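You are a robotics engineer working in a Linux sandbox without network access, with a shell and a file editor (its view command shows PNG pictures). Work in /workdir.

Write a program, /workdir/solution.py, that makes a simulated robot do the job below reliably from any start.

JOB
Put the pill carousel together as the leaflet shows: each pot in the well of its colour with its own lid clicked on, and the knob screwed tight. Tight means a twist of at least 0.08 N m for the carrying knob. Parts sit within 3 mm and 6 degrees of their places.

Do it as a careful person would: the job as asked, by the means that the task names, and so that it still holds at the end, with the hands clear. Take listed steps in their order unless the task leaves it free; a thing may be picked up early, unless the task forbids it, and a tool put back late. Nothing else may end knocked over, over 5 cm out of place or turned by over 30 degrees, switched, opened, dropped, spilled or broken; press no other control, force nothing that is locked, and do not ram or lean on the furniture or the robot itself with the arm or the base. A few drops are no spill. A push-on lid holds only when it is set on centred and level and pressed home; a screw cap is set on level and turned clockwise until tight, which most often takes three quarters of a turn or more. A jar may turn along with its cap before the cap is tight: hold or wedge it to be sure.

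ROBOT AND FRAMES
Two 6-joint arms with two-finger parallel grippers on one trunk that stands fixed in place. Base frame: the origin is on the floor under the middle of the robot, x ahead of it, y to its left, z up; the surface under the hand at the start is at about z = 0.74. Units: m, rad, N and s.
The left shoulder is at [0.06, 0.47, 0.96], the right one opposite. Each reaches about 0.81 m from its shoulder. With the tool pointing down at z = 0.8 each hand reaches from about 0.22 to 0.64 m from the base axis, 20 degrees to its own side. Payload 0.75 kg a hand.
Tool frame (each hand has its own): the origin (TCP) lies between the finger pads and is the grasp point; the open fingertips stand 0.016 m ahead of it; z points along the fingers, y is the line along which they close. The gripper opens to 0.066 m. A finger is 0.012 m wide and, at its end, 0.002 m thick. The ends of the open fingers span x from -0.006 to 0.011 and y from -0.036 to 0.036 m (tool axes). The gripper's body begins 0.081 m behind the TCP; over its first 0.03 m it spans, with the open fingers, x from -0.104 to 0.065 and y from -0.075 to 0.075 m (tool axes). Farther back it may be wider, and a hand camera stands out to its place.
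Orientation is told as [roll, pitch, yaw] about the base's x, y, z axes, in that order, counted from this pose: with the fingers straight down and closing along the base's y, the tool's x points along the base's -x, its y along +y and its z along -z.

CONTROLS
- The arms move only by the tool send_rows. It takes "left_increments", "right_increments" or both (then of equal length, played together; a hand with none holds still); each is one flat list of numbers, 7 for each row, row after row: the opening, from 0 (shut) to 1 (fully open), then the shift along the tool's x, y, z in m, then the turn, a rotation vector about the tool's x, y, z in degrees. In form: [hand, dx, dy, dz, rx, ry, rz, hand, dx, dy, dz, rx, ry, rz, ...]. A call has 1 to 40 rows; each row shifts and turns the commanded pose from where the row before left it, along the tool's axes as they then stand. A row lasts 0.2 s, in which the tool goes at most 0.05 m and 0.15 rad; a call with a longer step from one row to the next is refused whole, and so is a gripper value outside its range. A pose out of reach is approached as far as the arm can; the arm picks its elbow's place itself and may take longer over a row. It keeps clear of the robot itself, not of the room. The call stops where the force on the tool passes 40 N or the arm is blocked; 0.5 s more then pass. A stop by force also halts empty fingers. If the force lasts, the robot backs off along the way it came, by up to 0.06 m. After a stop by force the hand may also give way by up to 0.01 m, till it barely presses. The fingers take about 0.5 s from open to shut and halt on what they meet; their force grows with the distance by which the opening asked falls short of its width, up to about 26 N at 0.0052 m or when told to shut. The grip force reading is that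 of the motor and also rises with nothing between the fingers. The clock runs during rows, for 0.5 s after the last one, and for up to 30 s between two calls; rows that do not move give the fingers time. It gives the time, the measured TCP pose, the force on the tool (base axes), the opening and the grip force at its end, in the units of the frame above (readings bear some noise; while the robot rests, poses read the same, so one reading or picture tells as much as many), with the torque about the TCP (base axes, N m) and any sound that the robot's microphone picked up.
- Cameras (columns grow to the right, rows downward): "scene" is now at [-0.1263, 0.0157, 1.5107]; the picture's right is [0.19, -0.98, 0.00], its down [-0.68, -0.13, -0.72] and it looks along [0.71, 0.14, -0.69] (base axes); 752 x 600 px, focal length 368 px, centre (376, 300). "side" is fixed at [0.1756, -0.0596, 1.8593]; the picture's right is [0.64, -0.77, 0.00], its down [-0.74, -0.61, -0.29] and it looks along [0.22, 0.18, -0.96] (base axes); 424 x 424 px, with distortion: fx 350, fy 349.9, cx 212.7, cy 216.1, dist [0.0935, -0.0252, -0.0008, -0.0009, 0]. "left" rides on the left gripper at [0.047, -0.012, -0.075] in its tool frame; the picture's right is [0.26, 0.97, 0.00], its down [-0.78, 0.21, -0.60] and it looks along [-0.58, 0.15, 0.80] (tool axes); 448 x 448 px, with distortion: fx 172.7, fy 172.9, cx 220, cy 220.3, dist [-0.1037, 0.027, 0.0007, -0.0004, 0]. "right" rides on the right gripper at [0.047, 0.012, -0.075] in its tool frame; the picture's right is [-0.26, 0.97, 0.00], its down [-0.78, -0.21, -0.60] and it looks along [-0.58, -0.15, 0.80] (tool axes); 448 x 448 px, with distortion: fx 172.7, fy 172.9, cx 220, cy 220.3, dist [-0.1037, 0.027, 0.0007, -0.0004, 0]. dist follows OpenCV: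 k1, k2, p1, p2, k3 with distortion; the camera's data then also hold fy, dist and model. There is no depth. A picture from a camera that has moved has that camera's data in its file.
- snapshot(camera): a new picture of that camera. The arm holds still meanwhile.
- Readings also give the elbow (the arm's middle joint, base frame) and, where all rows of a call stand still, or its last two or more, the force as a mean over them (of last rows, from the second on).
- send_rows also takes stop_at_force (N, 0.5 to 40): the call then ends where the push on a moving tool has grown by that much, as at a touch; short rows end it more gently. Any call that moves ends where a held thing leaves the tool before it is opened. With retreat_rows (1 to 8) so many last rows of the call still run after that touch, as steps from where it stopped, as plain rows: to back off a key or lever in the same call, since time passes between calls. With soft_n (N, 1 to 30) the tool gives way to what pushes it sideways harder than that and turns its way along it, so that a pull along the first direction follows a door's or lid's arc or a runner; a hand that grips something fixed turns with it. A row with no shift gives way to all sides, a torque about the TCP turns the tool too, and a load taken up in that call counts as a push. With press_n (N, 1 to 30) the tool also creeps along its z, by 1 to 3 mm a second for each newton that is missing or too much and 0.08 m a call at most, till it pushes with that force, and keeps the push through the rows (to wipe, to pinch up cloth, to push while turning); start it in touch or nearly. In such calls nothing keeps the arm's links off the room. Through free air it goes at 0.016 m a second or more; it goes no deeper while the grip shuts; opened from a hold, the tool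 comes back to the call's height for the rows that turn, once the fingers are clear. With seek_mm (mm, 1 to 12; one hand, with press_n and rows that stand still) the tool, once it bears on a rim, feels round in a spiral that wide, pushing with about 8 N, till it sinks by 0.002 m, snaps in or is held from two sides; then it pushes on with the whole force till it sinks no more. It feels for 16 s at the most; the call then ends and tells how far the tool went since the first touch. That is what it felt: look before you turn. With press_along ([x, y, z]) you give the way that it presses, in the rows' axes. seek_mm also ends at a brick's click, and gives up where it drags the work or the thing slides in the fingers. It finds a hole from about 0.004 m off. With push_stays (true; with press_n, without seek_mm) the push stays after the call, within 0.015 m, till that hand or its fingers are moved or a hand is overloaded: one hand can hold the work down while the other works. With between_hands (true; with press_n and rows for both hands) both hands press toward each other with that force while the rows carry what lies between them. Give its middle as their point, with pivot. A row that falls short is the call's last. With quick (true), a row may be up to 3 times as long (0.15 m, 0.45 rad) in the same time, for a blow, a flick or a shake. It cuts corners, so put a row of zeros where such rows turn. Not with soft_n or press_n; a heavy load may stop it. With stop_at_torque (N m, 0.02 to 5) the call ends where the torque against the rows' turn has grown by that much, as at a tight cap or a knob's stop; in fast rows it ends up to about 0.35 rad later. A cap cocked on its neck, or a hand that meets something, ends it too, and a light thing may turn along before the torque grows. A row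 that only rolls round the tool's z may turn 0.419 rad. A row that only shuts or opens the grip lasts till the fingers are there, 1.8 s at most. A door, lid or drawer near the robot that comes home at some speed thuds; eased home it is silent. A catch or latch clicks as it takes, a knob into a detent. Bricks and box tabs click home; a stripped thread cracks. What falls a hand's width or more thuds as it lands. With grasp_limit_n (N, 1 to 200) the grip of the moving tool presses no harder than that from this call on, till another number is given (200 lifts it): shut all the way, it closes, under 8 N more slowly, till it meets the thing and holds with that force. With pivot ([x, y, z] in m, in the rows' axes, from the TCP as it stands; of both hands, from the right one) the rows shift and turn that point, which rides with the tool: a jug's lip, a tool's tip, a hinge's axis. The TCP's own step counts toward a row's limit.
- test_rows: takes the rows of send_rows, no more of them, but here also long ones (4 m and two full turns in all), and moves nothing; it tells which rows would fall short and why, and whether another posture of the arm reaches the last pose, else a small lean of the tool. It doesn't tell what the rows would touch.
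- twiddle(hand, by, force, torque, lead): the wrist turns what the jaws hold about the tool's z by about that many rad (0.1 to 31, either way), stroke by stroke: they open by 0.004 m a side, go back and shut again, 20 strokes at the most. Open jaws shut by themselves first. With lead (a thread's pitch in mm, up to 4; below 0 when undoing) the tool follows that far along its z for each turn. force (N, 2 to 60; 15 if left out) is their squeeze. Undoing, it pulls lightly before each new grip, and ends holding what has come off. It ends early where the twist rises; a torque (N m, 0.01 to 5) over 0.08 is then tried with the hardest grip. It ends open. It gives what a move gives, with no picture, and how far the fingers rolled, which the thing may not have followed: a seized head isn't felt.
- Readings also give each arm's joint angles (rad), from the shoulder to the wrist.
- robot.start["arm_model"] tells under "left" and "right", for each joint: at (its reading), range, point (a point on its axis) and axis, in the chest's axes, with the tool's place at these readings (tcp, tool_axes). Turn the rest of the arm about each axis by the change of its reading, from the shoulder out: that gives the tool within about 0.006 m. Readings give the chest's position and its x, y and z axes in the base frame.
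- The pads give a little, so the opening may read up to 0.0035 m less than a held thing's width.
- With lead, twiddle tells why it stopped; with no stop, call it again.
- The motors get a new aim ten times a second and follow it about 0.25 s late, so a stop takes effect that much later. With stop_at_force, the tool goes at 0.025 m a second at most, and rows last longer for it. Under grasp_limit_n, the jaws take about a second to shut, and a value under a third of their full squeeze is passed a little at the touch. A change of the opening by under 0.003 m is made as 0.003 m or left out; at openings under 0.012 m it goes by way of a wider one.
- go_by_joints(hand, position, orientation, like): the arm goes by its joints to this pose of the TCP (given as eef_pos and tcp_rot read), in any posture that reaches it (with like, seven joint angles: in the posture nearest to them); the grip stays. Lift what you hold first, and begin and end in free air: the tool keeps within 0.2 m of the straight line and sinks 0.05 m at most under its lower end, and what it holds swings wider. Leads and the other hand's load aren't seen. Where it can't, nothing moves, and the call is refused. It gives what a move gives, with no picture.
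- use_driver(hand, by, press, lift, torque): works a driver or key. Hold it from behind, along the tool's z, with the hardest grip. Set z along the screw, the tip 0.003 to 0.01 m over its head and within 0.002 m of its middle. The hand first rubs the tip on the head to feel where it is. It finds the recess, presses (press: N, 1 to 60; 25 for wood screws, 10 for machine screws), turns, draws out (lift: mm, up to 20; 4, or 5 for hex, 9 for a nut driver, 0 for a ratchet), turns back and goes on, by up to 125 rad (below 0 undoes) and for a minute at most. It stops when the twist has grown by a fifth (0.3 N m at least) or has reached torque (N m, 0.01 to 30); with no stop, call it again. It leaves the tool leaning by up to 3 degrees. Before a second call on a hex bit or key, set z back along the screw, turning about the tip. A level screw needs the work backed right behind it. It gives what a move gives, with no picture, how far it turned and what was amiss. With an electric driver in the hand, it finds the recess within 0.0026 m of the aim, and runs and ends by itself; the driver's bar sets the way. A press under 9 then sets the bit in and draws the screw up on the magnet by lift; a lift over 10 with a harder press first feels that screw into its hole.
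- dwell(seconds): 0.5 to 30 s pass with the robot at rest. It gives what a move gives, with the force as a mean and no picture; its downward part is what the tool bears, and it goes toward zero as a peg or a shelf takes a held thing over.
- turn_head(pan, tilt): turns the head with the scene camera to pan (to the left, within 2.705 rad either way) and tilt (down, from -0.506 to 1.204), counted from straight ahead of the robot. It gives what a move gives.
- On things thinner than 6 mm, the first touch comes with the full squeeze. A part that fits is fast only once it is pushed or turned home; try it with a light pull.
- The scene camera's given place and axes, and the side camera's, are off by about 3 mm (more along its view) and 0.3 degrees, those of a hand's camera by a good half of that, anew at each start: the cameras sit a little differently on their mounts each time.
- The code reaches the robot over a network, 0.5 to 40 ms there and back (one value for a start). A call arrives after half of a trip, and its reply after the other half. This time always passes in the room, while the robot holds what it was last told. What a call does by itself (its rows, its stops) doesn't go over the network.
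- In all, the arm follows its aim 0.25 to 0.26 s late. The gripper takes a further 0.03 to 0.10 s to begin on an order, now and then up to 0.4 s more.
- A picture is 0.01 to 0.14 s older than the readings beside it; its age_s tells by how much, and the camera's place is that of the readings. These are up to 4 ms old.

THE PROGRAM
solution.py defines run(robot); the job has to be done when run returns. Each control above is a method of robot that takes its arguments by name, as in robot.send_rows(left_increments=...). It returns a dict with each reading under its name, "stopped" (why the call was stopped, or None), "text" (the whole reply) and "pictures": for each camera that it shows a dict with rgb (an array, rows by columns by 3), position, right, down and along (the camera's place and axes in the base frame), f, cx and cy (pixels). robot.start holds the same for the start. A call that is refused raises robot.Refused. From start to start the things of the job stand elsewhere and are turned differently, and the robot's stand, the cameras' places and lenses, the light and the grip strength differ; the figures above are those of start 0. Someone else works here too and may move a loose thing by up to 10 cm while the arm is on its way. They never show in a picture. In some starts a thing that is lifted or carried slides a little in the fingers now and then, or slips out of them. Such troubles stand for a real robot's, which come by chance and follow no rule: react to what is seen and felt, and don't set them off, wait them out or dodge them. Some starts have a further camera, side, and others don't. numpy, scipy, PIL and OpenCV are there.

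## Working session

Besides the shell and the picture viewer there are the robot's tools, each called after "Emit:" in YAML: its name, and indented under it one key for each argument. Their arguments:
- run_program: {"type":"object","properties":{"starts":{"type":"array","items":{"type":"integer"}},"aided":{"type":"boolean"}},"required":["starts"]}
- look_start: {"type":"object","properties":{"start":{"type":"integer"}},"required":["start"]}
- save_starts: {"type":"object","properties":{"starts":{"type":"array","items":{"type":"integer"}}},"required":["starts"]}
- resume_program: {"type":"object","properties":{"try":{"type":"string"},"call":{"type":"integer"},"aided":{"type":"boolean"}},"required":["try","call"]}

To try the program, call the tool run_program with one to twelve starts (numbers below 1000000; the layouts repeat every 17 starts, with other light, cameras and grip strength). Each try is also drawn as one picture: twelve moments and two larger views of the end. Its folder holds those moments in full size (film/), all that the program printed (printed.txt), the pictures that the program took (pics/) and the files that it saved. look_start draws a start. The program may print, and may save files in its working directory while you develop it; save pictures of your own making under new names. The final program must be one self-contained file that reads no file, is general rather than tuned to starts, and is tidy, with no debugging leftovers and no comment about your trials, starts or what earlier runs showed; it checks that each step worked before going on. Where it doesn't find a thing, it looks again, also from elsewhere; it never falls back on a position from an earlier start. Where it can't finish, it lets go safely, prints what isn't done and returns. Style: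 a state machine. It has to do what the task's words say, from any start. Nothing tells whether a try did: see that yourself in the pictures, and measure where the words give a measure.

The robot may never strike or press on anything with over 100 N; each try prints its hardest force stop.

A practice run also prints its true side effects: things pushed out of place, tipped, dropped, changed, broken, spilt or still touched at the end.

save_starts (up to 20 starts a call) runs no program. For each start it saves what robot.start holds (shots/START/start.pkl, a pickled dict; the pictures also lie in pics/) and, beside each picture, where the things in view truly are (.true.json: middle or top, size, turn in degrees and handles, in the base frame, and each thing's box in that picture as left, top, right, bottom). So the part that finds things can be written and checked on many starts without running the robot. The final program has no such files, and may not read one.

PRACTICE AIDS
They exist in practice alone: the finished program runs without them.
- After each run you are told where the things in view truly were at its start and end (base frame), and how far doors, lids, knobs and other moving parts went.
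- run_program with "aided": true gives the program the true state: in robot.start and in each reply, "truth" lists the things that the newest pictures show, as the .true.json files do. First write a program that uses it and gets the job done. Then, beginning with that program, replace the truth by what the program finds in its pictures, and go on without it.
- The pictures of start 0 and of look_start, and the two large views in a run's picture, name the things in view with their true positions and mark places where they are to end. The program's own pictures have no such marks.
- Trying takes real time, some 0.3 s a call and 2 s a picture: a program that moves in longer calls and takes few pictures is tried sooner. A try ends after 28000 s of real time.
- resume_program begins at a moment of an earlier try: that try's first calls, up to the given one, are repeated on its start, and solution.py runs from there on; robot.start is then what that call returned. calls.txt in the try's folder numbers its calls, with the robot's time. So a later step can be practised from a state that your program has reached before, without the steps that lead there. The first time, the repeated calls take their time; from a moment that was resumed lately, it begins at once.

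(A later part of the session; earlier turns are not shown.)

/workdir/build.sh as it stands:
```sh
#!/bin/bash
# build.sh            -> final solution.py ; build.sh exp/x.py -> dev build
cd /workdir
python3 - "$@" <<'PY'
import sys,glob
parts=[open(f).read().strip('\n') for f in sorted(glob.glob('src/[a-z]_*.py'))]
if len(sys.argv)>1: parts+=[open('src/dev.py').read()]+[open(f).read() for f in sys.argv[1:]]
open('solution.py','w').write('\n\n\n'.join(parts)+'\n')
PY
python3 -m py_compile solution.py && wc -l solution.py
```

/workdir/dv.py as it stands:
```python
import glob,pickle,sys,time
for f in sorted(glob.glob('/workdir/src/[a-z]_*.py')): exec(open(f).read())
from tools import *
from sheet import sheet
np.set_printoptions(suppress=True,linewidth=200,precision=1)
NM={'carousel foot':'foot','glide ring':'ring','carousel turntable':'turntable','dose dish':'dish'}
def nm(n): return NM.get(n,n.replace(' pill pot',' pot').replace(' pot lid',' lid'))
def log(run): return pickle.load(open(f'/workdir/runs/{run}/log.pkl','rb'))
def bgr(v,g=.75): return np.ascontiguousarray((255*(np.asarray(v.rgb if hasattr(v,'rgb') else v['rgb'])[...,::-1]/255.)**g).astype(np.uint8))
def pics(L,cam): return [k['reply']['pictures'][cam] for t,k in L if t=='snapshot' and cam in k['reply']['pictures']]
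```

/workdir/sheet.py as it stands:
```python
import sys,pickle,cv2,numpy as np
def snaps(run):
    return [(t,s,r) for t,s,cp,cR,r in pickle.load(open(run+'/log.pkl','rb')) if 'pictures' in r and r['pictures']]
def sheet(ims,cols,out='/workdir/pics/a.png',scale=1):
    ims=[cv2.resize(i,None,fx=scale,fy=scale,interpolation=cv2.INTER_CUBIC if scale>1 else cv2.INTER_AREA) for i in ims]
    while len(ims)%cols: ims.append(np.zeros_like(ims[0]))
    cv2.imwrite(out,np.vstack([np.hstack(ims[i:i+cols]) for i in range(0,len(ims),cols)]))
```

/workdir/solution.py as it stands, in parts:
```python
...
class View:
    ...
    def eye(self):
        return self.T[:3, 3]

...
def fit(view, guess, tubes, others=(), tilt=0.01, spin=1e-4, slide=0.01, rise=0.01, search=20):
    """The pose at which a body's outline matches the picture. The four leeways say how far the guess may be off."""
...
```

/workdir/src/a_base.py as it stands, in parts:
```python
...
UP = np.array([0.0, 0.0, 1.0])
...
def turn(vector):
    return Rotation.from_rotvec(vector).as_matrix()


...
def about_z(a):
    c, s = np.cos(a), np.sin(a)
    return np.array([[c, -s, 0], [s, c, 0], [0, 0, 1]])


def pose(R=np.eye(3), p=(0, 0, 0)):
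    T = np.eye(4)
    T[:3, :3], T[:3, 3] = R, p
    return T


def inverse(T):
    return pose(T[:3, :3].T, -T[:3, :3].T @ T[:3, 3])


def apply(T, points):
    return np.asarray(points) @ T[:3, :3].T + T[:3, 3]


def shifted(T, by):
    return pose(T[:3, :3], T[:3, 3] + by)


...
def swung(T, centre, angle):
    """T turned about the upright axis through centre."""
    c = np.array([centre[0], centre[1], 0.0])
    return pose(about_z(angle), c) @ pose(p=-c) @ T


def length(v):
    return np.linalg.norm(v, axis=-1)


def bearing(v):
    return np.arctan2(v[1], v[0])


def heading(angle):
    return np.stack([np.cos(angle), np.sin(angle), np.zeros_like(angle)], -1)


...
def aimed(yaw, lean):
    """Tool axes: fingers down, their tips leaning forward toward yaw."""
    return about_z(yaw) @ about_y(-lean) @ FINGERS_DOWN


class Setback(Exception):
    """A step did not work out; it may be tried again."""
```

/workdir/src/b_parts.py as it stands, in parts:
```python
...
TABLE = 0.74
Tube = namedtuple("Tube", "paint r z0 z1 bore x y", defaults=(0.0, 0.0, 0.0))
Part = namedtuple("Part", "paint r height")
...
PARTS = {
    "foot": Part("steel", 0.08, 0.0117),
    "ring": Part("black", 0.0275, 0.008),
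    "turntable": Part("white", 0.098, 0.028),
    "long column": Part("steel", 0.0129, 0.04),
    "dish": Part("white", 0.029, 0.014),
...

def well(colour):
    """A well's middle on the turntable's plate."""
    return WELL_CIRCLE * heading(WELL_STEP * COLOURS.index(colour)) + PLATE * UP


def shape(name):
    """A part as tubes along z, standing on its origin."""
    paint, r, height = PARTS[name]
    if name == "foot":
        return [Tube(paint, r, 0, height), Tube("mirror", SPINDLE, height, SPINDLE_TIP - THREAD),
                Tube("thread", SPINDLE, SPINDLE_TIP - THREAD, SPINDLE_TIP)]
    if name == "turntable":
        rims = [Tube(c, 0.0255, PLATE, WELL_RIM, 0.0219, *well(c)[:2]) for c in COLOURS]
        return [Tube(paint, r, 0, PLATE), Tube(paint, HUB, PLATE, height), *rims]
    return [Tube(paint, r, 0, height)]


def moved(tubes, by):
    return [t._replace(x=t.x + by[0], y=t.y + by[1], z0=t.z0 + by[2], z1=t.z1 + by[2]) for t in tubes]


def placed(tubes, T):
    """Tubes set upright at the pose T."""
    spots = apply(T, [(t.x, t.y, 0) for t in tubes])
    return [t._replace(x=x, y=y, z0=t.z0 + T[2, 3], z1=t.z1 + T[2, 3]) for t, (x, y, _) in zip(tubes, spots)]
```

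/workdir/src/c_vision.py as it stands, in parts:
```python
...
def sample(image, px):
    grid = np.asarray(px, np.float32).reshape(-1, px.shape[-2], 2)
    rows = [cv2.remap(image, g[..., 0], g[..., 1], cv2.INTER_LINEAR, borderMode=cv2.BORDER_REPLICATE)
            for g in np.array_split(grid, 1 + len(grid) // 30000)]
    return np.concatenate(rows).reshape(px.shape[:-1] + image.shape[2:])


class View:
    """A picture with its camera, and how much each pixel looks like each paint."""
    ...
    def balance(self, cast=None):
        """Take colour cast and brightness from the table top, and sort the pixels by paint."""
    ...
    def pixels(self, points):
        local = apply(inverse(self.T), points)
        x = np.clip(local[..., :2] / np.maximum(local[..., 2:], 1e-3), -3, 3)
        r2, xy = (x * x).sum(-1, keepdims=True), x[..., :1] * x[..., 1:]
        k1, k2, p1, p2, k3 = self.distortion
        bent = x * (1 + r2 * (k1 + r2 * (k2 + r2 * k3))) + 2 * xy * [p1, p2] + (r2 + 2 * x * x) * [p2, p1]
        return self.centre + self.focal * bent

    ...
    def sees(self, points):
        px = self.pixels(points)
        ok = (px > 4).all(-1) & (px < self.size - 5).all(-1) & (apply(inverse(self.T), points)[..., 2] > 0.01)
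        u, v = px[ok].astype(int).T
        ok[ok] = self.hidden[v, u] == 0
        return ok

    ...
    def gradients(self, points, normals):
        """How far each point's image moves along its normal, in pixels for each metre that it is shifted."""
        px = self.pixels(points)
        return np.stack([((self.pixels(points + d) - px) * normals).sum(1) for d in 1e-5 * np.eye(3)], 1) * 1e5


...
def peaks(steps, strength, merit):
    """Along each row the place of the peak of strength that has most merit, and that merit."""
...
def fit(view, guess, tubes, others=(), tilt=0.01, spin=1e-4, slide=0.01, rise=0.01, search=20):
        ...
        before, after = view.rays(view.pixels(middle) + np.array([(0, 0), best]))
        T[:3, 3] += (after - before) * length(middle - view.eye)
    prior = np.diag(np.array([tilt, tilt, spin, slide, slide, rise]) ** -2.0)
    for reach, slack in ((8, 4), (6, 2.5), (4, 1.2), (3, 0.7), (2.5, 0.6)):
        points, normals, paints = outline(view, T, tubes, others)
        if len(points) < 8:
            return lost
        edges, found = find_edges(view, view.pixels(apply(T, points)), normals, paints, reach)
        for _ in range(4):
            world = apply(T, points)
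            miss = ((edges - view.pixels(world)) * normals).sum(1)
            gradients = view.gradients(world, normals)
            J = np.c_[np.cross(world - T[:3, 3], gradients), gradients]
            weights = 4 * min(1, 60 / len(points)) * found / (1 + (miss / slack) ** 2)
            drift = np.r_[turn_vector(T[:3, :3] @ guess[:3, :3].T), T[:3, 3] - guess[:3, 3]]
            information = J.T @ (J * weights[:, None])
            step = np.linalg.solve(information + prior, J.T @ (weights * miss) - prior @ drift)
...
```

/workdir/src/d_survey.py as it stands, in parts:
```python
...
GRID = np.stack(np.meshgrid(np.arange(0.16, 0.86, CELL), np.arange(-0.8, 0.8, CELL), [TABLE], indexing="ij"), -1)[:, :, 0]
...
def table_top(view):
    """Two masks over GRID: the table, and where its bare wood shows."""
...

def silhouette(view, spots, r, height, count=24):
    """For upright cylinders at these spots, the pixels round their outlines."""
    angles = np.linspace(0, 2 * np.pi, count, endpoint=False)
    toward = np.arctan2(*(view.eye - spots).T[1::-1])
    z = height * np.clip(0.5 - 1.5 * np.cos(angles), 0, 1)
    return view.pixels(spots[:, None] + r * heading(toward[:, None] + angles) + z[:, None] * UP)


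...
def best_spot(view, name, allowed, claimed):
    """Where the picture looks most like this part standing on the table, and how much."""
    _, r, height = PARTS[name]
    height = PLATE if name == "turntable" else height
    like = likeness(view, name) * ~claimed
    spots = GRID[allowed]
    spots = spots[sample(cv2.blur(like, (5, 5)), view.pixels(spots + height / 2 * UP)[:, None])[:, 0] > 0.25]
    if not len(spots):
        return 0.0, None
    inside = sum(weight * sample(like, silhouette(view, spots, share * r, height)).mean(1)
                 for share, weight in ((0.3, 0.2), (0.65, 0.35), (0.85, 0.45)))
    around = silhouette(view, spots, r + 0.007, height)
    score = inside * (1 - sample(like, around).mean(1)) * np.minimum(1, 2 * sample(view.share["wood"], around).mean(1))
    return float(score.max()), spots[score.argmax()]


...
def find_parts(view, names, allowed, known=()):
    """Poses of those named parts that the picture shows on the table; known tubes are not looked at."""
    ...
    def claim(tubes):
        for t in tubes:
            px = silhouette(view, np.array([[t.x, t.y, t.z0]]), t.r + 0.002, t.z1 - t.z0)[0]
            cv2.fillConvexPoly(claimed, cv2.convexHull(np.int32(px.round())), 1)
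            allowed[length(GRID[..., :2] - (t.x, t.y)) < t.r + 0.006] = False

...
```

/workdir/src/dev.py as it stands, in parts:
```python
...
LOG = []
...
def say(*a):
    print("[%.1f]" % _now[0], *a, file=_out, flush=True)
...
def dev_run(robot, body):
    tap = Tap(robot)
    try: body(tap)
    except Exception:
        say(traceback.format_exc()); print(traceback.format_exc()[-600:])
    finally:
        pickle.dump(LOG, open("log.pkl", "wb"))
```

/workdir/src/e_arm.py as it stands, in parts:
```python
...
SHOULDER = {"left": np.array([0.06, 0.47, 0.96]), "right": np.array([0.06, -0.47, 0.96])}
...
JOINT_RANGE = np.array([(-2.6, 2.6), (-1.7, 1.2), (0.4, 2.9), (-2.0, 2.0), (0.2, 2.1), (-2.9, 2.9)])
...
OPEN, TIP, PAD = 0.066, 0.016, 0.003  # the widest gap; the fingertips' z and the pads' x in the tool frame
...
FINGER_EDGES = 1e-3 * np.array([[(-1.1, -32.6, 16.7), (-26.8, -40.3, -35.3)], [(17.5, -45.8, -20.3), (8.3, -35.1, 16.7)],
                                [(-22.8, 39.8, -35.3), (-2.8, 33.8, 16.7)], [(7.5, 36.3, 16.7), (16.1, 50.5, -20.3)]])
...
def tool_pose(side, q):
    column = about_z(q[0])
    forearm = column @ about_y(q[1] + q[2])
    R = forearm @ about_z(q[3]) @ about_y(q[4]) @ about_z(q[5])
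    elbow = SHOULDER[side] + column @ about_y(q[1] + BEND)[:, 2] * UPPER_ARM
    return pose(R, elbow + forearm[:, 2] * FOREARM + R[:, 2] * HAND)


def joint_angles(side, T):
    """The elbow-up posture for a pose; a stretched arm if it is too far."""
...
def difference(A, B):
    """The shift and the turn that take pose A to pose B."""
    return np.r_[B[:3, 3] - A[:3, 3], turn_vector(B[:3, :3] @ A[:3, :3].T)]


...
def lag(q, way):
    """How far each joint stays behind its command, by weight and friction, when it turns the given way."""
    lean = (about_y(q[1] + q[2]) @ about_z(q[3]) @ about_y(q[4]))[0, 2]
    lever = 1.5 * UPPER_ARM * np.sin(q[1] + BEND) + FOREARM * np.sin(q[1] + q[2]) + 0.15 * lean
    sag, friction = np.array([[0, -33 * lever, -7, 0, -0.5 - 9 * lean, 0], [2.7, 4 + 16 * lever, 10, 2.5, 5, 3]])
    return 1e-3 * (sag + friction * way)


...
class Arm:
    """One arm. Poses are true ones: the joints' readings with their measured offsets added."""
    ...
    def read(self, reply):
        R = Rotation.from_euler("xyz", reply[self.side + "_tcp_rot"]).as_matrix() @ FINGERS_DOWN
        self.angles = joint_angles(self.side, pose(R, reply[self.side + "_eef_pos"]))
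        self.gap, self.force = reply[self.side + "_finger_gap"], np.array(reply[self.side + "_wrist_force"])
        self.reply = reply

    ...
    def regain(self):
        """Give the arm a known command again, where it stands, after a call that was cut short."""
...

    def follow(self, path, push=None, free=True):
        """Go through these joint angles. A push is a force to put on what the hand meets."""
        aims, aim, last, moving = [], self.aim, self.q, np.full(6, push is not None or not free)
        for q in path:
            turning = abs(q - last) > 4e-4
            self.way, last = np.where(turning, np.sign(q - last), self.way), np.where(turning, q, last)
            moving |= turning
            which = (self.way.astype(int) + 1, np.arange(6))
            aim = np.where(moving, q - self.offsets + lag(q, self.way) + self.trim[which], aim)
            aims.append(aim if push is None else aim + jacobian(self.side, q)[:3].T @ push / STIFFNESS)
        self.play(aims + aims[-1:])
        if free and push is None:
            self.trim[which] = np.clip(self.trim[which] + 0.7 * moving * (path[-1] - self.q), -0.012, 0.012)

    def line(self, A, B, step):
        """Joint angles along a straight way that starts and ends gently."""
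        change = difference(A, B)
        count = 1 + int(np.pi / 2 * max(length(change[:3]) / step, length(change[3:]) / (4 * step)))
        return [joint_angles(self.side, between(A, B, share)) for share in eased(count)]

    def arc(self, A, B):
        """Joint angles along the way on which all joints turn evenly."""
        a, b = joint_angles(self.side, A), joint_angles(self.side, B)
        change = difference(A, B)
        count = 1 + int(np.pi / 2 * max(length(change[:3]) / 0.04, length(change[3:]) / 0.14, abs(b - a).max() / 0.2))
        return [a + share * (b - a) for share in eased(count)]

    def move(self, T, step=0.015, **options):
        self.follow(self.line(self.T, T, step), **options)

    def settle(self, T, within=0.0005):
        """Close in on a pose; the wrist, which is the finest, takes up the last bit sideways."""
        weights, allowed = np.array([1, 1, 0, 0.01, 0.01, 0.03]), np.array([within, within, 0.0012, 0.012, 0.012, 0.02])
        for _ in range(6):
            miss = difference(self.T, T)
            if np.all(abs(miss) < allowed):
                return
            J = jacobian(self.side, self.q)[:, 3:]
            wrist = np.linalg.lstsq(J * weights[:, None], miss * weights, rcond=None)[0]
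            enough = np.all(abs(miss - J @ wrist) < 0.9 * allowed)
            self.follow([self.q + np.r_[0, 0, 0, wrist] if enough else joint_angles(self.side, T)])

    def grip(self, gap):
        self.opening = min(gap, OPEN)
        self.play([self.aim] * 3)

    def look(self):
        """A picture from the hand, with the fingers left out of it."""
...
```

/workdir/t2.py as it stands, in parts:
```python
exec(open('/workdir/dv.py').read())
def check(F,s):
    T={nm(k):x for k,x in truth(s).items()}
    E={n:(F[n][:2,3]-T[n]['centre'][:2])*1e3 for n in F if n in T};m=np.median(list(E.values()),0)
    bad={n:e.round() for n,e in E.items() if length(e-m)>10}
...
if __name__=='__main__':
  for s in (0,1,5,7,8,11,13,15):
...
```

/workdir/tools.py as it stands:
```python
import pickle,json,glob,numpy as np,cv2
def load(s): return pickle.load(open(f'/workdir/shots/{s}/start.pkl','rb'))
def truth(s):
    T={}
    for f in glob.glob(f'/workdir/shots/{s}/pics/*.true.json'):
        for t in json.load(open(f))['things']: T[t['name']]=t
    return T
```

```bash
cd /workdir; python3 - <<'EOF'
s=open('src/d_survey.py').read()
s=s.replace('''    score = inside * (1 - sample(like, around).mean(1)) * np.minimum(1, 2 * sample(view.share["wood"], around).mean(1))
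''','''    wood = sample(view.share["wood"], around).mean(1)
    score = inside * (1 - sample(like, around).mean(1)) * (wood ** 2 if "column" in name else np.minimum(1, 2 * wood))
''').replace("t.r + 0.002, t.z1","1.05 * t.r + 0.002, t.z1")
open('src/d_survey.py','w').write(s)
EOF
cat > src/f_calib.py <<'EOF'
# ---------------------------------------------------------------- calibration


def place_hand_camera(arm, views):
    """Correct where the camera sits on its hand, from the edges of the open fingers in its pictures."""
    ends = FINGER_EDGES[:, ::arm.mirror[1]] * arm.mirror
    points = np.linspace(ends[:, 0], ends[:, 1], 25, axis=1).reshape(-1, 3)
    tangents = np.repeat(ends[:, 1] - ends[:, 0], 25, 0) * 20
    for reach in (10, 5, 3):
        rows, offsets = [], []
        for view in views:
            view.T = arm.mount
            normals, steps = view.normals(points, tangents), np.arange(-reach - 2, reach + 2.1, 0.5)
            light = sample(view.light, view.pixels(points)[:, None] + steps[:, None] * normals[:, None])
            offset, merit = peaks(steps[4:-4], np.exp(light[:, 6:-2]) - np.exp(light[:, 2:-6]),
                                  (light[:, 8:] - light[:, :-8]) * np.exp(-0.3 * (steps[4:-4] / reach) ** 2))
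            rows.append(-view.gradients(points, normals)[merit > 0.15])
            offsets.append(offset[merit > 0.15])
        rows, offsets = np.vstack(rows), np.concatenate(offsets)
        shift = least_squares(lambda d: np.r_[rows @ d - offsets, 100 * d], np.zeros(3), loss="cauchy", f_scale=reach / 4).x
        arm.mount = shifted(arm.mount, shift)


def calibrate(head, shots, at):
    """Make all pictures agree on where the parts lie, by the arms' joint offsets and the head camera's place.

    Each shot is an arm, its joint readings and its picture. Returns the number of parts that each arm has seen."""
    names, given = list(at), head.T
    views, part = [head] + [view for _, _, view in shots], {"left": slice(0, 6), "right": slice(6, 12)}
    leeway = np.r_[np.full(12, 0.04), np.full(3, 0.008), np.full(3, 0.006), np.full(2 * len(names), 0.05)]
    start = x = np.r_[np.zeros(18), np.ravel([at[name][:2, 3] for name in names])]

    def cameras(x):
        return np.array([pose(turn(x[12:15]) @ given[:3, :3], given[:3, 3] + x[15:18])]
                        + [tool_pose(arm.side, angles + x[part[arm.side]]) @ arm.mount for arm, angles, _ in shots])

    def spots(x):
        return np.c_[x[18:].reshape(-1, 2), np.full(len(names), TABLE)]

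    def misses(x):
        T = cameras(x)[camera]
        local = np.einsum("nji,nj->ni", T[:, :3, :3], spots(x)[thing] - T[:, :3, 3])
        return np.r_[np.einsum("nij,nj->ni", weight, local - seen).ravel(), (x - start) / leeway]

    for search in (40, 12, 0):
        sightings = []
        for (i, (view, T)), (j, name) in itertools.product(enumerate(zip(views, cameras(x))), enumerate(names)):
            view.T = T
            if not view.sees(at[name][None, :3, 3])[0]:
                continue
            found = fit(view, at[name], shape(name), tilt=1e-4, spin=0.1, slide=0.03, rise=0.03, search=search if i else 0)
            if found.quality > 0.6:
                ray = found.T[:3, 3] - view.eye
                spread = (np.linalg.inv(found.information[3:, 3:] + 100 * np.eye(3)) + 0.02 ** 2 * np.outer(ray, ray)
                          + (0.0003 ** 2 + (0.001 * length(ray)) ** 2) * np.eye(3))
                sightings.append((i, j, ray @ T[:3, :3], np.linalg.inv(np.linalg.cholesky(spread)) @ T[:3, :3]))
        if len(sightings) < 10:
            raise Setback("too few parts were seen to measure the arms by")
        camera, thing, seen, weight = map(np.array, zip(*sightings))
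        for loss in ("soft_l1", "cauchy"):
            x = least_squares(misses, x, loss=loss, f_scale=2, x_scale=leeway, max_nfev=25).x
        for name, spot in zip(names, spots(x)):
            at[name] = pose(at[name][:3, :3], spot)
    head.T = cameras(x)[0]
    for arm, _, _ in shots:
        arm.offsets = x[part[arm.side]]
    return abs(misses(x)[:3 * len(camera)]).reshape(-1, 3).max(1), camera
EOF
cat > t7.py <<'EOF'
exec(open('/workdir/t2.py').read().split('if __name__')[0])
class Fake:
    def __init__(s,L): s.start=L[0][1]['reply']
    def snapshot(s,camera): return s.next
def shots_of(L):
    rb=Fake(L);arms={s:Arm(rb,s) for s in SHOULDER};shots=[]
    for t,k in L[1:]:
        if t=='snapshot':
            c=k['args']['camera']
            if c in arms: rb.next=k['reply'];shots.append((arms[c],arms[c].angles,arms[c].look()))
        elif 'reply' in k and 'left_eef_pos' in k['reply']:
            for a in arms.values(): a.read(k['reply'])
    return arms,shots
if __name__=='__main__':
  for s in (0,1,5,7,8,11,13,15):
    L=log(f'007_start{s}');v=View(pics(L,'scene')[0]).balance();table,bare=table_top(v);F=find_parts(v,list(PARTS),table);print(s,check(F,s))
    arms,shots=shots_of(L);t=time.time()
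    for a in arms.values(): place_hand_camera(a,[x for b,_,x in shots if b is a])
    F0=dict(F);T0=v.T;m,cam=calibrate(v,shots,F)
    print('  %.1fs'%(time.time()-t),check(F,s),np.bincount(cam),'res',np.percentile(m,[50,90,100]),'head',difference(T0,v.T)*1e3)
    print('    ',*[(a.offsets*1e3,a.mount[:3,3]*1e3) for a in arms.values()])
    O={k:a.offsets for k,a in arms.items()}
    for sub in ([0,2,3,5,7,8],[1,2,4,6,7,9]):
        v.T=T0;calibrate(v,[shots[i] for i in sub],dict(F0))
        q=np.array([.8,.9,1.1,0,.9,0]);print('       sub',*[difference(tool_pose(k,q*[-a.mirror[1],1,1,1,1,1]+O[k]),tool_pose(k,q*[-a.mirror[1],1,1,1,1,1]+a.offsets))*1e3 for k,a in arms.items()])
EOF
python3 t7.py | sed 's/array//g'
```

```text
0 bias [2.7 7.8] rms 3.1 ang 0.6 missing [] bad {'short column': ([ 7., 18.])}
  3.8s bias [ 2.9 -0.7] rms 1.5 ang 0.6 missing [] bad {} [21  2  2  9 10 13  3  4  8 10 14] res [1. 2. 4.] head [ 1.4 -4.5 -7.  -7.2 -3.2  1.9]
     (([ 11.1,  -3.4,  -1. , -22.8,   1.4, -16.8]), ([ 47.3, -12.3, -73.9])) (([ 29.1,  10.2, -12.8, -76.2, -12.1, -26. ]), ([ 46.6,  14.9, -74.9]))
       sub [-0.4 -0.4 -0.5  0.9  2.8 -0.7] [-0.9  0.7 -0.2 -1.6  2.  -0.4]
       sub [ 1.9  0.9  0.8  0.2  0.7 -0. ] [ 2.  -0.9  0.7  0.   0.3 -0.4]
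1 bias [-0.6 -0.6] rms 2.0 ang -0.1 missing [] bad {}
  4.1s bias [-7.7  0.6] rms 1.6 ang -0.1 missing [] bad {} [21  4  2  5  5 17 11  5 12  7  9] res [1.1 2.2 3.9] head [-5.3 -1.7 -2.2 -3.2  1.4  7.9]
     (([ 17.2,  -4.3,   6.1, -38.1,  47.5,   1.1]), ([ 47.3, -11.7, -75.6])) (([ 15.3,   4.1,  -9. , -31.7,  39.4,  -6.1]), ([ 45.1,  12.4, -72.5]))
       sub [-0.4  1.3  0.8 -2.4 -2.8  1.1] [-1.4  1.3  1.2  0.3 -4.8 -0.2]
       sub [ 1.2  0.2 -0.4  2.1 -0.5  0.7] [ 0.3  1.2 -1.2 -1.2 -3.9  0.5]
5 bias [13.4 -3.5] rms 5.2 ang 0.2 missing [] bad {}
  4.3s bias [5.4 4.8] rms 3.3 ang 0.2 missing [] bad {} [21  4  3  8 10 11  5  5  9  7  7] res [1.  2.7 9.8] head [  1.9   2.9 -10.6  -0.3   1.1   9.4]
     (([ 6.2, -1.6,  0.1, 21.7, 12.3, 18. ]), ([ 45.6, -13.9, -71.9])) (([ -1.5,   2.7, -11.1,  20.8, -19.2, -40.1]), ([ 46.3,  12.4, -73. ]))
       sub [ 0.2 -1.1 -1.   1.6  1.4 -0.3] [ 0.4 -0.3 -0.7 -0.3  1.1 -2.2]
       sub [ 2.1  1.5  1.2 -0.1  1.  -0. ] [ 1.7 -1.1  1.4 -0.3  0.5  1.3]
7 bias [ 7.7 -1.4] rms 3.9 ang 0.5 missing [] bad {}
  4.4s bias [-5.3  8.9] rms 5.1 ang 0.5 missing [] bad {'turntable': ([-17.,   7.]), 'short column': ([-15.,   4.])} [21  2  2  5  7 16  6  3 11  8  9] res [1.  2.3 3.7] head [ 1.4 -0.9 -3.7 -1.3 12.1 20.2]
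     (([20.4, -7.2, 18.1, -6. , 64.1, 32.4]), ([ 46.2, -12.7, -72.5])) (([  7.3,   0.2,  -5. ,  44.7,  -7.7, -38.7]), ([ 46.1,  14.3, -74. ]))
       sub [-0.3 -1.2 -0.8  6.6 -0.3 -1.4] [ 0.8 -0.3 -0.4  1.2  1.2 -1.8]
       sub [ 0.4 -1.   0.3 -0.9 -1.5 -0.2] [ 1.1 -1.2  0.6 -1.5  1.2 -0.5]
8 bias [8.3 1.7] rms 3.3 ang 0.5 missing [] bad {}
  4.9s bias [4.5 3.2] rms 2.9 ang 0.5 missing [] bad {} [21  3  2  6  9 14 12  7 13 10  9] res [1.1 2.6 4.2] head [-3.7  1.  -2.7 -0.3 -0.9  0.8]
     (([ -8.9,   7.5, -11.7,  53. ,  26.3,  41.8]), ([ 46.6, -13.5, -73. ])) (([ 14.6,   6.5, -14.1, -27.9,   0.3, -69.2]), ([ 47.7,  11.4, -73.8]))
       sub [-0.6 -1.2 -0.3  2.7  4.2 -1. ] [-0.6  0.2 -0.6 -1.6  2.3 -0.1]
       sub [-0.5  0.  -0.  -1.5 -2.9 -1. ] [ 1.5 -1.2  1.9 -1.7  4.1  1.4]
11 bias [ 1.1 -1. ] rms 4.3 ang -0.1 missing [] bad {}
  5.5s bias [ 8.5 -0.1] rms 1.3 ang -0.1 missing [] bad {} [21  2  2  4  8 15  8  6 12  8  8] res [1.4 3.5 5. ] head [ 15.6   0.1 -10.1   0.4  -0.7  -3.3]
     (([ 20.3, -10.9,   9.9, -49.4, -40. ,   3.9]), ([ 49. , -12.2, -74.9])) (([-11.3,   2.3,  -7.6,  27.5, -29.1, -58.4]), ([ 48.9,  12.9, -71.7]))
       sub [-2.5  2.  -0.8  2.6 -0.3  7.9] [-3.2  3.8  0.1 -0.7 -1.1  5.4]
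       sub [-0.4 -1.6  1.3  1.  -1.6  0.1] [ 0.8 -0.6  0.5 -2.9 -0.1  2. ]
13 bias [-4.   2.5] rms 1.5 ang -0.6 missing [] bad {}
  4.6s bias [-1.1  2.1] rms 2.0 ang -0.6 missing [] bad {} [20  3  5  8  8 13  7  6  9 10 12] res [1.  2.9 4. ] head [ 2.  -0.  -3.8 -4.2 -2.6  5. ]
     (([ 16.2, -12.3,  16.4, -35.6,   2.1, -23.5]), ([ 46.4, -11.1, -74. ])) (([ 2.9,  1.5, -6. ,  8. , -0.5, 23.5]), ([ 49.2,  11.4, -76. ]))
       sub [-1.1 -0.7 -0.3  3.8  2.6  3.1] [-1.2  0.7 -0.4 -2.7  0.7  0.2]
       sub [-0.5 -0.6 -0.6 -0.2 -1.9 -0.5] [-0.4  0.2 -0.6 -0.2 -1.4  0.2]
15 bias [6.  4.3] rms 2.1 ang 0.6 missing [] bad {}
  4.3s bias [-0.7 -3.4] rms 2.1 ang 0.6 missing [] bad {} [21  2  1  5  4 16  8  3 12  7 10] res [1.  2.8 4.6] head [ -6.2   1.9   0.5  -3.1   0.1 -10.7]
     (([ -9.4,  -4.9,   3.7,  26.5,  -7.2, -31.5]), ([ 47.9, -10.9, -72.6])) (([ 10.7,  -0.5,  -3.7, -46.3,  16.2,  31.3]), ([ 45.8,  11.8, -75.1]))
       sub [-2.6 -2.1 -1.5 10.6  1.3 -0.2] [-1.7  0.6  0.4 -0.7 -1.3 -1.2]
       sub [ 3.6  0.5  0.1  4.4 -2.9 -4.4] [ 2.3 -0.4 -0.9  0.6 -4.3 -3.5]
```

```bash
cd /workdir; python3 - <<'EOF'
s=open('src/f_calib.py').read()
s=s.replace('''        return np.r_[np.einsum("nij,nj->ni", weight, local - seen).ravel(), (x - start) / leeway]''','''        return np.r_[2 * np.arcsinh(np.einsum("nij,nj->ni", weight, local - seen).ravel() / 2), (x - start) / leeway]''')
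s=s.replace('''        for loss in ("soft_l1", "cauchy"):
            x = least_squares(misses, x, loss=loss, f_scale=2, x_scale=leeway, max_nfev=25).x
''','''        x = least_squares(misses, x, x_scale=leeway, max_nfev=40).x
''')
open('src/f_calib.py','w').write(s)
EOF
python3 t7.py | sed 's/array//g' | grep 's bias'; python3 - <<'EOF'
exec(open('/workdir/dv.py').read())
from sheet import snaps
S=snaps('/workdir/runs/005_start9');print([t for t,s,r in S])
ims=[]
for i,(t,s,r) in enumerate(S):
    if s in r['pictures'] and i in (2,3,6,10,16,18,20,24):
        ims.append(cv2.rotate(bgr(r['pictures'][s])[70:330,90:350],cv2.ROTATE_180))
sheet(ims,4,scale=1.4)
EOF
```

```text
  4.2s bias [ 2.8 -0.7] rms 1.5 ang 0.6 missing [] bad {} [21  2  2  9 10 13  3  4  8 10 14] res [1.  1.6 3. ] head [ 1.8 -4.7 -6.8 -7.2 -2.7  2.2]
  4.4s bias [-7.6  0.7] rms 1.6 ang -0.1 missing [] bad {} [21  4  2  5  5 17 11  5 12  6  9] res [1.  1.9 2.8] head [-5.  -1.  -1.6 -3.7  1.8  7.8]
  4.6s bias [5.1 4.9] rms 3.4 ang 0.2 missing [] bad {} [21  4  3  7 10 11  5  5  9  7  7] res [1.1 2.3 4.5] head [  1.2   4.4 -10.2  -2.    0.8   9.1]
  4.4s bias [-5.4  8.7] rms 5.0 ang 0.5 missing [] bad {'turntable': ([-17.,   7.]), 'short column': ([-15.,   4.])} [21  2  2  5  7 16  6  3 11  8  9] res [1.  1.9 3.1] head [ 0.2 -1.2 -4.4 -0.7 10.8 19.7]
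  4.7s bias [4.5 3.6] rms 3.1 ang 0.5 missing [] bad {} [21  3  2  6  9 14 12  7 13 10  9] res [1.  2.  2.9] head [-3.7  1.7 -2.7 -0.9 -0.4  1. ]
  4.7s bias [ 8.1 -0.2] rms 1.3 ang -0.1 missing [] bad {} [21  2  2  4  8 15  8  6 12  8  8] res [1.3 2.6 3.1] head [ 14.6  -0.4 -11.3   0.8  -2.1  -3.1]
  4.3s bias [-1.2  2. ] rms 1.9 ang -0.6 missing [] bad {} [21  3  5  8  9 13  7  6  9 10 12] res [1.  2.4 2.9] head [ 1.5 -0.4 -4.  -3.7 -3.3  4.7]
  4.1s bias [-0.6 -3.4] rms 2.1 ang 0.6 missing [] bad {} [21  2  1  5  4 16  8  3 12  7 10] res [0.9 2.2 3. ] head [ -6.1   1.8   0.5  -3.    0.1 -10.7]
['foot', 'foot', 'foot', 'foot', 'tt', 'tt', 'tt', 'short', 'short', 'dish', 'dish', 'long', 'long', 'ring', 'ring', 'yellowlid', 'yellowlid', 'knob', 'knob', 'pinkpot', 'pinkpot', 'orangepot', 'orangepot', 'redlid', 'redlid']
```

View /workdir/pics/a.png

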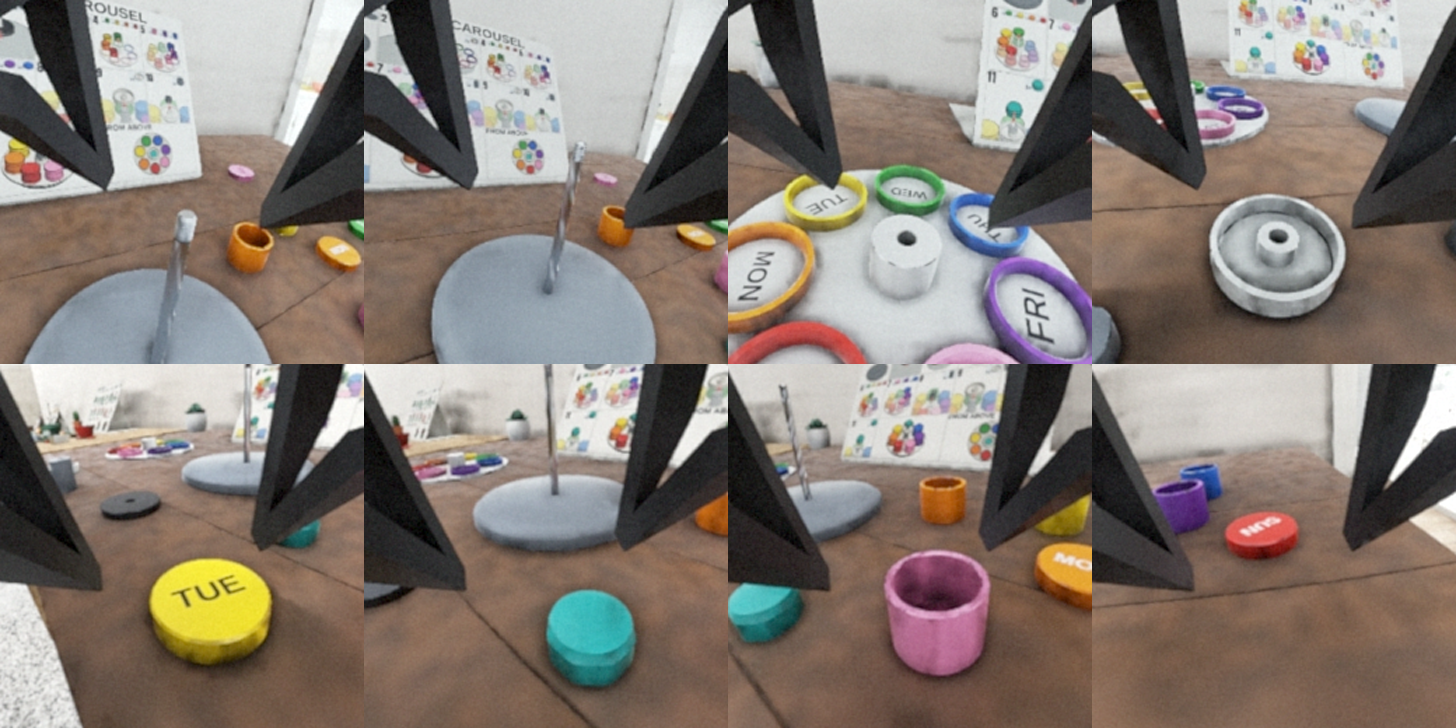

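```bash
cd /workdir; python3 - <<'EOF'
s=open('src/b_parts.py').read()
a=s.index('Part = ');b=s.index('def well(')
s=s[:a]+'''Part = namedtuple("Part", "paint r height grip_r grip_z")  # grip_z: how high above its base the fingertips stay

COLOURS = ("green", "yellow", "orange", "red", "pink", "purple", "blue")  # the leaflet's order, anticlockwise
WELL_STEP = 2 * np.pi / len(COLOURS)
WELL_CIRCLE, WELL_RIM, PLATE, LID_SEAT = 0.067, 0.0128, 0.0045, 0.0255
HUB, SPINDLE, SPINDLE_TIP, THREAD = 0.015, 0.004, 0.131, 0.012

PARTS = {  # in the leaflet's order
    "foot": Part("steel", 0.08, 0.0117, SPINDLE, 0.09),
    "ring": Part("black", 0.0275, 0.008, 0.0275, 0.001),
    "turntable": Part("white", 0.098, 0.028, HUB, 0.01),
    **{c + " pot": Part(c, 0.0208, 0.034, 0.0208, 0.018) for c in COLOURS},
    **{c + " lid": Part(c, 0.0245, 0.0115, 0.0245, 0.002) for c in COLOURS},
    "long column": Part("steel", 0.0129, 0.04, 0.0129, 0.022),
    "dish": Part("white", 0.029, 0.014, 0.029, 0.003),
    "short column": Part("steel", 0.0099, 0.012, 0.0099, 0.002),
    "knob": Part("teal", 0.0173, 0.0165, 0.0173, 0.003),
}
STACK = ("foot", "ring", "turntable", "long column", "dish", "short column", "knob")


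'''+s[b:]
s=s.replace('''def shape(name):''','''def seat(name):
    """Where a part's base belongs, in the frame of the foot turned along with the turntable."""
    if name in STACK:
        return sum(PARTS[under].height for under in STACK[:STACK.index(name)]) * UP
    return seat("turntable") + well(PARTS[name].paint) + name.endswith("lid") * LID_SEAT * UP


def shape(name):''').replace("paint, r, height = PARTS[name]","paint, r, height = PARTS[name][:3]")
open('src/b_parts.py','w').write(s)
s=open('src/d_survey.py').read()
s=s.replace("_, r, height = PARTS[name]","r, height = PARTS[name][1:3]")
s=s.replace('''def silhouette(''','''def fixtures(table, bare, tubes):
    """Whatever else stands on the table, as tall posts."""
    covered = cv2.erode(np.uint8(table), np.ones((5, 5), np.uint8)) & ~bare
    for t in tubes:
        covered[length(GRID[..., :2] - (t.x, t.y)) < t.r + 0.01] = 0
    covered = cv2.morphologyEx(covered, cv2.MORPH_OPEN, np.ones((17, 17), np.uint8))
    rim = covered - cv2.erode(covered, np.ones((7, 7), np.uint8))
    return [Tube("", 0.01, 0, TABLE + 0.3, 0, x, y) for x, y, _ in GRID[::3, ::3][rim[::3, ::3] > 0]]


def silhouette(''')
open('src/d_survey.py','w').write(s)
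s=open('src/e_arm.py').read()
s=s.replace("turning = abs(q - last) > 4e-4","turning = abs(q - last) > 0.0012")
s=s.replace("    def follow(self, path, push=None, free=True):","    def follow(self, path, push=None, free=True, friction=0.9):")
s=s.replace("lag(q, self.way) + self.trim","lag(q, friction * self.way) + self.trim")
s=s.replace("0.7 * moving * (path[-1] - self.q), -0.012, 0.012)","0.35 * moving * (path[-1] - self.q), -0.008, 0.008)")
s=s.replace("def settle(self, T, within=0.0005):","def settle(self, T, within=0.0006):").replace("for _ in range(6):","for _ in range(4):")
s=s.replace("joint_angles(self.side, T)])","joint_angles(self.side, T)], friction=0.7)")
open('src/e_arm.py','w').write(s)
EOF
cat > src/g_room.py <<'EOF'
# ---------------------------------------------------------------- room for the hand

PLATFORM = Tube("", 10, 0, 0.835, 0, -9.82, 0)  # the robot's own stand


def block(x, y, z, step=0.012):
    """Points that fill a box."""
    return np.array(list(itertools.product(*(np.linspace(a, b, 2 + int((b - a) / step)) for a, b in (x, y, z)))))


def finger_points():
    """One finger, from its pad outward."""
    back = np.linspace(0, 0.072, 13)
    near, far = np.interp(back, (0, 0.072), (0.011, 0.033)), np.interp(back, (0, 0.072), (-0.004, -0.024))
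    thick = np.interp(back, (0, 0.045, 0.072), (0.0025, 0.022, 0.03))
    return np.vstack([np.c_[x, y, TIP - back] for x in (near, (near + far) / 2, far) for y in (0 * thick, thick)])


BODY = np.vstack([block((-0.025, 0.025), (-0.076, 0.076), (-0.09, -0.07), 0.011),
                  block((-0.11, -0.035), (-0.03, 0.03), (-0.13, -0.085), 0.016),
                  block((0.04, 0.066), (-0.024, 0.024), (-0.09, -0.068)),
                  block((-0.035, 0.035), (-0.035, 0.035), (-0.23, -0.1), 0.024)])
FINGER_POINTS = finger_points()


def hand_points(gap):
    finger = FINGER_POINTS + (0, gap / 2, 0)
    return np.vstack([finger, finger * (1, -1, 1), BODY])


def posts(tubes):
    return np.array([(t.x, t.y, t.r, t.z1) for t in tubes])


def clearance(points, obstacles):
    """The least distance from these points to the posts, which reach down to the floor."""
    low, high = points.min(0) - 0.04, points.max(0) + 0.04
    x, y, r, top = obstacles[(obstacles[:, 3] > low[2])
                             & np.all((obstacles[:, :2] + obstacles[:, 2:3] > low[:2])
                                      & (obstacles[:, :2] - obstacles[:, 2:3] < high[:2]), 1)].T
    beside = np.hypot(points[:, :1] - x, points[:, 1:2] - y) - r
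    return float(np.maximum(beside, points[:, 2:] - top).min(initial=0.04))


def hold(name, spot, yaw, lean):
    """The tool's pose when it holds a part whose base is at spot."""
    R = aimed(yaw, lean)
    height = PARTS[name].grip_z + 0.006 * np.sin(lean) + 0.002 * np.cos(lean)
    return pose(R, spot + height * UP - R @ (PAD, 0, TIP - 0.002))


def around(side, out, inward, z, lean=0.0, twist=0.0):
    """A tool pose told from a shoulder: how far out, and how far round toward the other arm."""
    sign = 1 if side == "right" else -1
    return pose(aimed(sign * (inward + twist), lean), SHOULDER[side] * (1, 1, 0) + out * heading(sign * inward) + z * UP)


def raised(arm, T, z):
    """T lifted to the height z, and drawn in toward the shoulder if the arm needs that."""
    T = shifted(T, max(0, z - T[2, 3]) * UP)
    while joint_angles(arm.side, T)[2] - arm.offsets[2] < JOINT_RANGE[2, 0]:
        T = shifted(T, -0.004 * heading(bearing(T[:3, 3] - SHOULDER[arm.side])))
    return T
EOF
cat > src/h_bench.py <<'EOF'
# ---------------------------------------------------------------- the work bench

PARK = (0.24, -0.5, 1.03)
SURVEY_POSES = ((0.54, 0.35, 0.92, 0.45, 0), (0.44, 0.5, 0.92, 0.1, 0.8), (0.42, 0.7, 0.92, 0, -0.7),
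                (0.56, 0.85, 0.93, 0.35, -0.4), (0.52, 1.05, 0.93, 0, 0.3))


class Bench:
    """What is known of the table, and the things that a hand can do there."""

    def __init__(self, robot):
        self.robot = robot
        self.arms = [Arm(robot, side) for side in SHOULDER]
        self.at, self.fitted, self.fixtures = {}, [], []
        self.held, self.in_hand = None, None
        self.head_error = np.eye(4)

    def carousel(self):
        return [t for name in ["foot"] + self.fitted[1:] for t in moved(shape(name), seat(name))]

    def tubes(self, but=()):
        return [t for name, T in self.at.items() if name not in but
                for t in placed(self.carousel() if name == "foot" else shape(name), T)]

    def obstacles(self, but=()):
        return posts(self.tubes(but) + self.fixtures + [PLATFORM])

    def outline_in_hand(self, arm):
        points = hand_points(max(arm.gap, arm.opening))
        if self.held:
            rim = PARTS[self.held].r * heading(np.arange(0, 2 * np.pi, 0.008 / PARTS[self.held].r))
            points = np.vstack([points, apply(self.in_hand, np.vstack([rim, rim * 0.7, rim * 0.35]))])
        return points

    def travel(self, arm, goal):
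        """Up, across as low as is safe, and down."""
        for other in self.arms:
            if other is not arm:
                self.park(other)
        self.cross(arm, goal)

    def cross(self, arm, goal):
        obstacles, points, start = self.obstacles(), self.outline_in_hand(arm), arm.T
        for z in np.arange(min(start[2, 3], goal[2, 3]), 1.1, 0.02):
            A, B = raised(arm, start, z), raised(arm, goal, z)
            a, b = joint_angles(arm.side, A), joint_angles(arm.side, B)
            way = (apply(tool_pose(arm.side, q), points) for q in np.linspace(a, b, 3 + int(abs(b - a).max() / 0.03)))
            if all(p[:, 2].min() > TABLE + 0.045 and clearance(p, obstacles) > 0.014 for p in way):
                break
        arm.follow(arm.line(start, A, 0.025) + arm.arc(A, B) + arm.line(B, goal, 0.025))

    def park(self, arm):
        T = around(arm.side, *PARK)
        if length(arm.T[:3, 3] - T[:3, 3]) > 0.05:
            self.cross(arm, T)

    def locate(self, view, name, search=24):
        """Correct a part's place from a hand's picture."""
        tubes = self.carousel() if name == "foot" else shape(name)
        others = [(self.hand.T @ self.in_hand, shape(self.held))] if self.held else []
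        found = fit(view, self.at[name], tubes, others, tilt=0.003, spin=0.1, slide=0.02, rise=0.002, search=search)
        say("locate", name, "q %.2f" % found.quality, difference(self.at[name], found.T) * 1e3, "z", found.T[2, 3])
        if found.quality < 0.45:
            raise Setback(f"the {name} is not where it was")
        self.at[name] = pose(about_z(bearing(found.T[:2, 0])), found.T[:3, 3])

    def check_hold(self, view, arm):
        """Correct how the held part sits in the fingers from the hand's picture."""
        found = fit(view, arm.T @ self.in_hand, shape(self.held), tilt=0.01, spin=0.05, slide=0.004, rise=0.002, search=8)
        say("in hand", self.held, "q %.2f" % found.quality, difference(self.in_hand, inverse(arm.T) @ found.T) * 1e3)
        if found.quality > 0.45:
            self.in_hand = inverse(arm.T) @ found.T

    def pick(self, arm, name, yaw, lean):
        part, self.hand = PARTS[name], arm
        top = (SPINDLE_TIP if name == "foot" else part.height) - part.grip_z
        arm.opening = min(OPEN, 2 * part.grip_r + 0.024)
        self.travel(arm, shifted(hold(name, self.at[name][:3, 3], yaw, lean), max(top + 0.02, 0.05 - part.grip_z) * UP))
        self.locate(arm.look(), name)
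        T = hold(name, self.at[name][:3, 3], yaw, lean)
        arm.follow(arm.line(arm.T, shifted(T, (top + 0.004) * UP), 0.015) + arm.line(shifted(T, (top + 0.004) * UP), T, 0.012))
        arm.settle(T, 0.001)
        self.locate(arm.look(), name, search=8)
        say("grasp miss", difference(arm.T, hold(name, self.at[name][:3, 3], yaw, lean)) * 1e3)
        arm.grip(0)
        say("gap", arm.gap, 2 * part.grip_r, arm.reply[arm.side + "_gripper_force"])
        if not -0.005 < arm.gap - 2 * part.grip_r < 0.003:
            raise Setback(f"the fingers did not close on the {name}")
        self.held, self.in_hand = name, inverse(arm.T) @ self.at.pop(name)
        self.in_hand[1, 3] = 0
        arm.move(shifted(arm.T, 0.03 * UP))
        self.check_hold(arm.look(), arm)

    def tool_for(self, spot, yaw):
        """The tool's pose that has the held part upright with its base at spot."""
        T = pose(p=spot) @ inverse(self.in_hand)
        return swung(T, spot, yaw - bearing(T[:2, 1]) + np.pi / 2)

    def let_go(self, arm, play=0.012, rise=0.04):
        arm.grip(2 * PARTS[self.held].grip_r + play)
        self.held = None
        arm.move(raised(arm, arm.T, arm.T[2, 3] + rise))

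    def set_down(self, arm, spot, yaw):
        T = self.tool_for(spot, yaw)
        self.travel(arm, shifted(T, 0.05 * UP))
        arm.move(shifted(T, -0.002 * UP), 0.012, free=False)
        say("set down", difference(arm.T, T) * 1e3)
        name = self.held
        self.at[name] = pose(about_z(bearing((arm.T @ self.in_hand)[:2, 0])), spot)
        self.let_go(arm, rise=0.06)

    def survey(self):
        for arm in self.arms:
            self.park(arm)
        self.robot.turn_head(pan=0.0, tilt=0.9)
        view = View(self.robot.snapshot(camera="scene")["pictures"]["scene"]).balance()
        table, bare = table_top(view)
        self.at = find_parts(view, list(PARTS), table)
        self.fixtures = fixtures(table, bare, self.tubes())
        return view

    def measure_arms(self, head):
        shots = []
        for arm in self.arms:
            for where in SURVEY_POSES:
                self.travel(arm, around(arm.side, *where))
                shots.append((arm, arm.angles, arm.look()))
            views = [view for owner, _, view in shots if owner is arm]
            arm.cast = np.median([view.cast for view in views], 0)
            place_hand_camera(arm, views)
        calibrate(head, shots, self.at)
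EOF
cat >> src/dev.py <<'EOF'
def dump_state(b, tag):
    import copy
    d = {k: v for k, v in b.__dict__.items() if k not in ("robot", "arms", "hand")}
    d["arms"] = [{k: v for k, v in a.__dict__.items() if k not in ("robot", "reply")} for a in b.arms]
    d["hand"] = b.arms.index(b.hand) if getattr(b, "hand", None) else None
    n = len([1 for t, k in LOG if "args" in k]) + _base[0]
    pickle.dump(d, open(f"state_{n:04d}.pkl", "wb")); say("STATE", n, tag)
_base = [0]
def load_state(b, path):
    d = pickle.load(open(path, "rb")); _base[0] = int(path[-8:-4])
    for a, s in zip(b.arms, d.pop("arms")): a.__dict__.update(s)
    h = d.pop("hand"); b.hand = None if h is None else b.arms[h]
    b.__dict__.update(d)
EOF
cat > exp/e1.py <<'EOF'
def az(arm, p): return bearing(p - SHOULDER[arm.side])
def tr(robot, n):
    t = robot.truth.get(n); return t and (t["centre"], t["tilt"], t["yaw"])
def body(robot):
    b = Bench(robot); L, R = b.arms
    for a in b.arms: a.regain()
    head = b.survey(); say("found", len(b.at), "fixtures", len(b.fixtures)); b.measure_arms(head); say(L.offsets * 1e3, R.offsets * 1e3); dump_state(b, "calibrated")
    p = b.at["foot"][:3, 3].copy(); b.pick(L, "foot", az(L, p), .15); say(tr(robot, "carousel foot"), L.force)
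    p += (-.02, .06, 0); b.set_down(L, p, az(L, p)); b.locate(L.look(), "foot"); say(tr(robot, "carousel foot")); b.fitted = ["foot"]; dump_state(b, "foot")
    b.pick(L, "ring", az(L, b.at["ring"][:3, 3]), .3); say(tr(robot, "glide ring"))
    tip = lambda: b.at["foot"][:3, 3] + SPINDLE_TIP * UP
    yaw = az(L, tip()); b.travel(L, b.tool_for(tip() + .02 * UP, yaw))
    v = L.look(); b.check_hold(v, L); b.locate(v, "foot"); dump_state(b, "ring over tip")
    for mode, dx, dy in (("own", 0, 0), ("own", .0015, 0), ("own", 0, -.003), ("seek", 0, 0), ("seek", -.002, .002)):
        L.move(b.tool_for(tip() + .006 * UP, yaw)); v = L.look(); b.check_hold(v, L); b.locate(v, "foot", 8)
        T = b.tool_for(tip() + about_z(yaw) @ (dx, dy, 0), yaw); L.settle(shifted(T, .004 * UP))
        rel = lambda: (about_z(-yaw) @ (L.T[:3, 3] - b.tool_for(tip(), yaw)[:3, 3]) * 1e3, L.force)
        say(mode, dx, dy, "hover", *rel())
        if mode == "own":
            L.move(shifted(T, -.005 * UP), .003, free=False); say("touch", *rel()); L.look(); say(tr(robot, "glide ring"), tr(robot, "carousel foot"))
            for r in (.001, .002, .003, .004):
                if L.T[2, 3] < T[2, 3] - .003: break
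                L.follow([joint_angles("left", shifted(T, r * heading(a) - .005 * UP)) for a in np.linspace(0, 2 * np.pi, int(6 + r * 3000))], free=False, friction=.6); say("circle", r, *rel())
        else:
            r = robot.send_rows(left_increments=[0.] * 21, press_n=3, seek_mm=5, press_along=(L.T[:3, :3].T @ -UP).tolist()); L.read(r); say("seek", *rel()); L.regain()
        L.look(); say(tr(robot, "glide ring"), tr(robot, "carousel foot"))
        L.move(shifted(L.T, (T[2, 3] + .012 - L.T[2, 3]) * UP), .01, free=False)
def run(robot): dev_run(robot, body)
EOF
./build.sh exp/e1.py; python3 - <<'EOF'
exec(open('/workdir/dv.py').read())
ims=[]
for s in (0,5,8,15):
    v=View(pics(log(f'007_start{s}'),'scene')[0]).balance();table,bare=table_top(v);F=find_parts(v,list(PARTS),table)
    fx=fixtures(table,bare,[t for n,T in F.items() for t in placed(shape(n),T)]);im=bgr(v);print(len(fx))
    for t in fx: cv2.circle(im,tuple(v.pixels(np.array([t.x,t.y,TABLE])).astype(int).tolist()),1,(0,0,255),-1)
    cs,_=cv2.findContours(np.uint8(table),cv2.RETR_LIST,cv2.CHAIN_APPROX_NONE);cv2.polylines(im,[np.int32(v.pixels(GRID[cs[0][:,0,1],cs[0][:,0,0]]))],True,(0,255,0))
    ims.append(im[100:420,60:700])
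sheet(ims,2);print(len(hand_points(.03)))
EOF
```

```text
1007 solution.py
196
58
117
137
730
```

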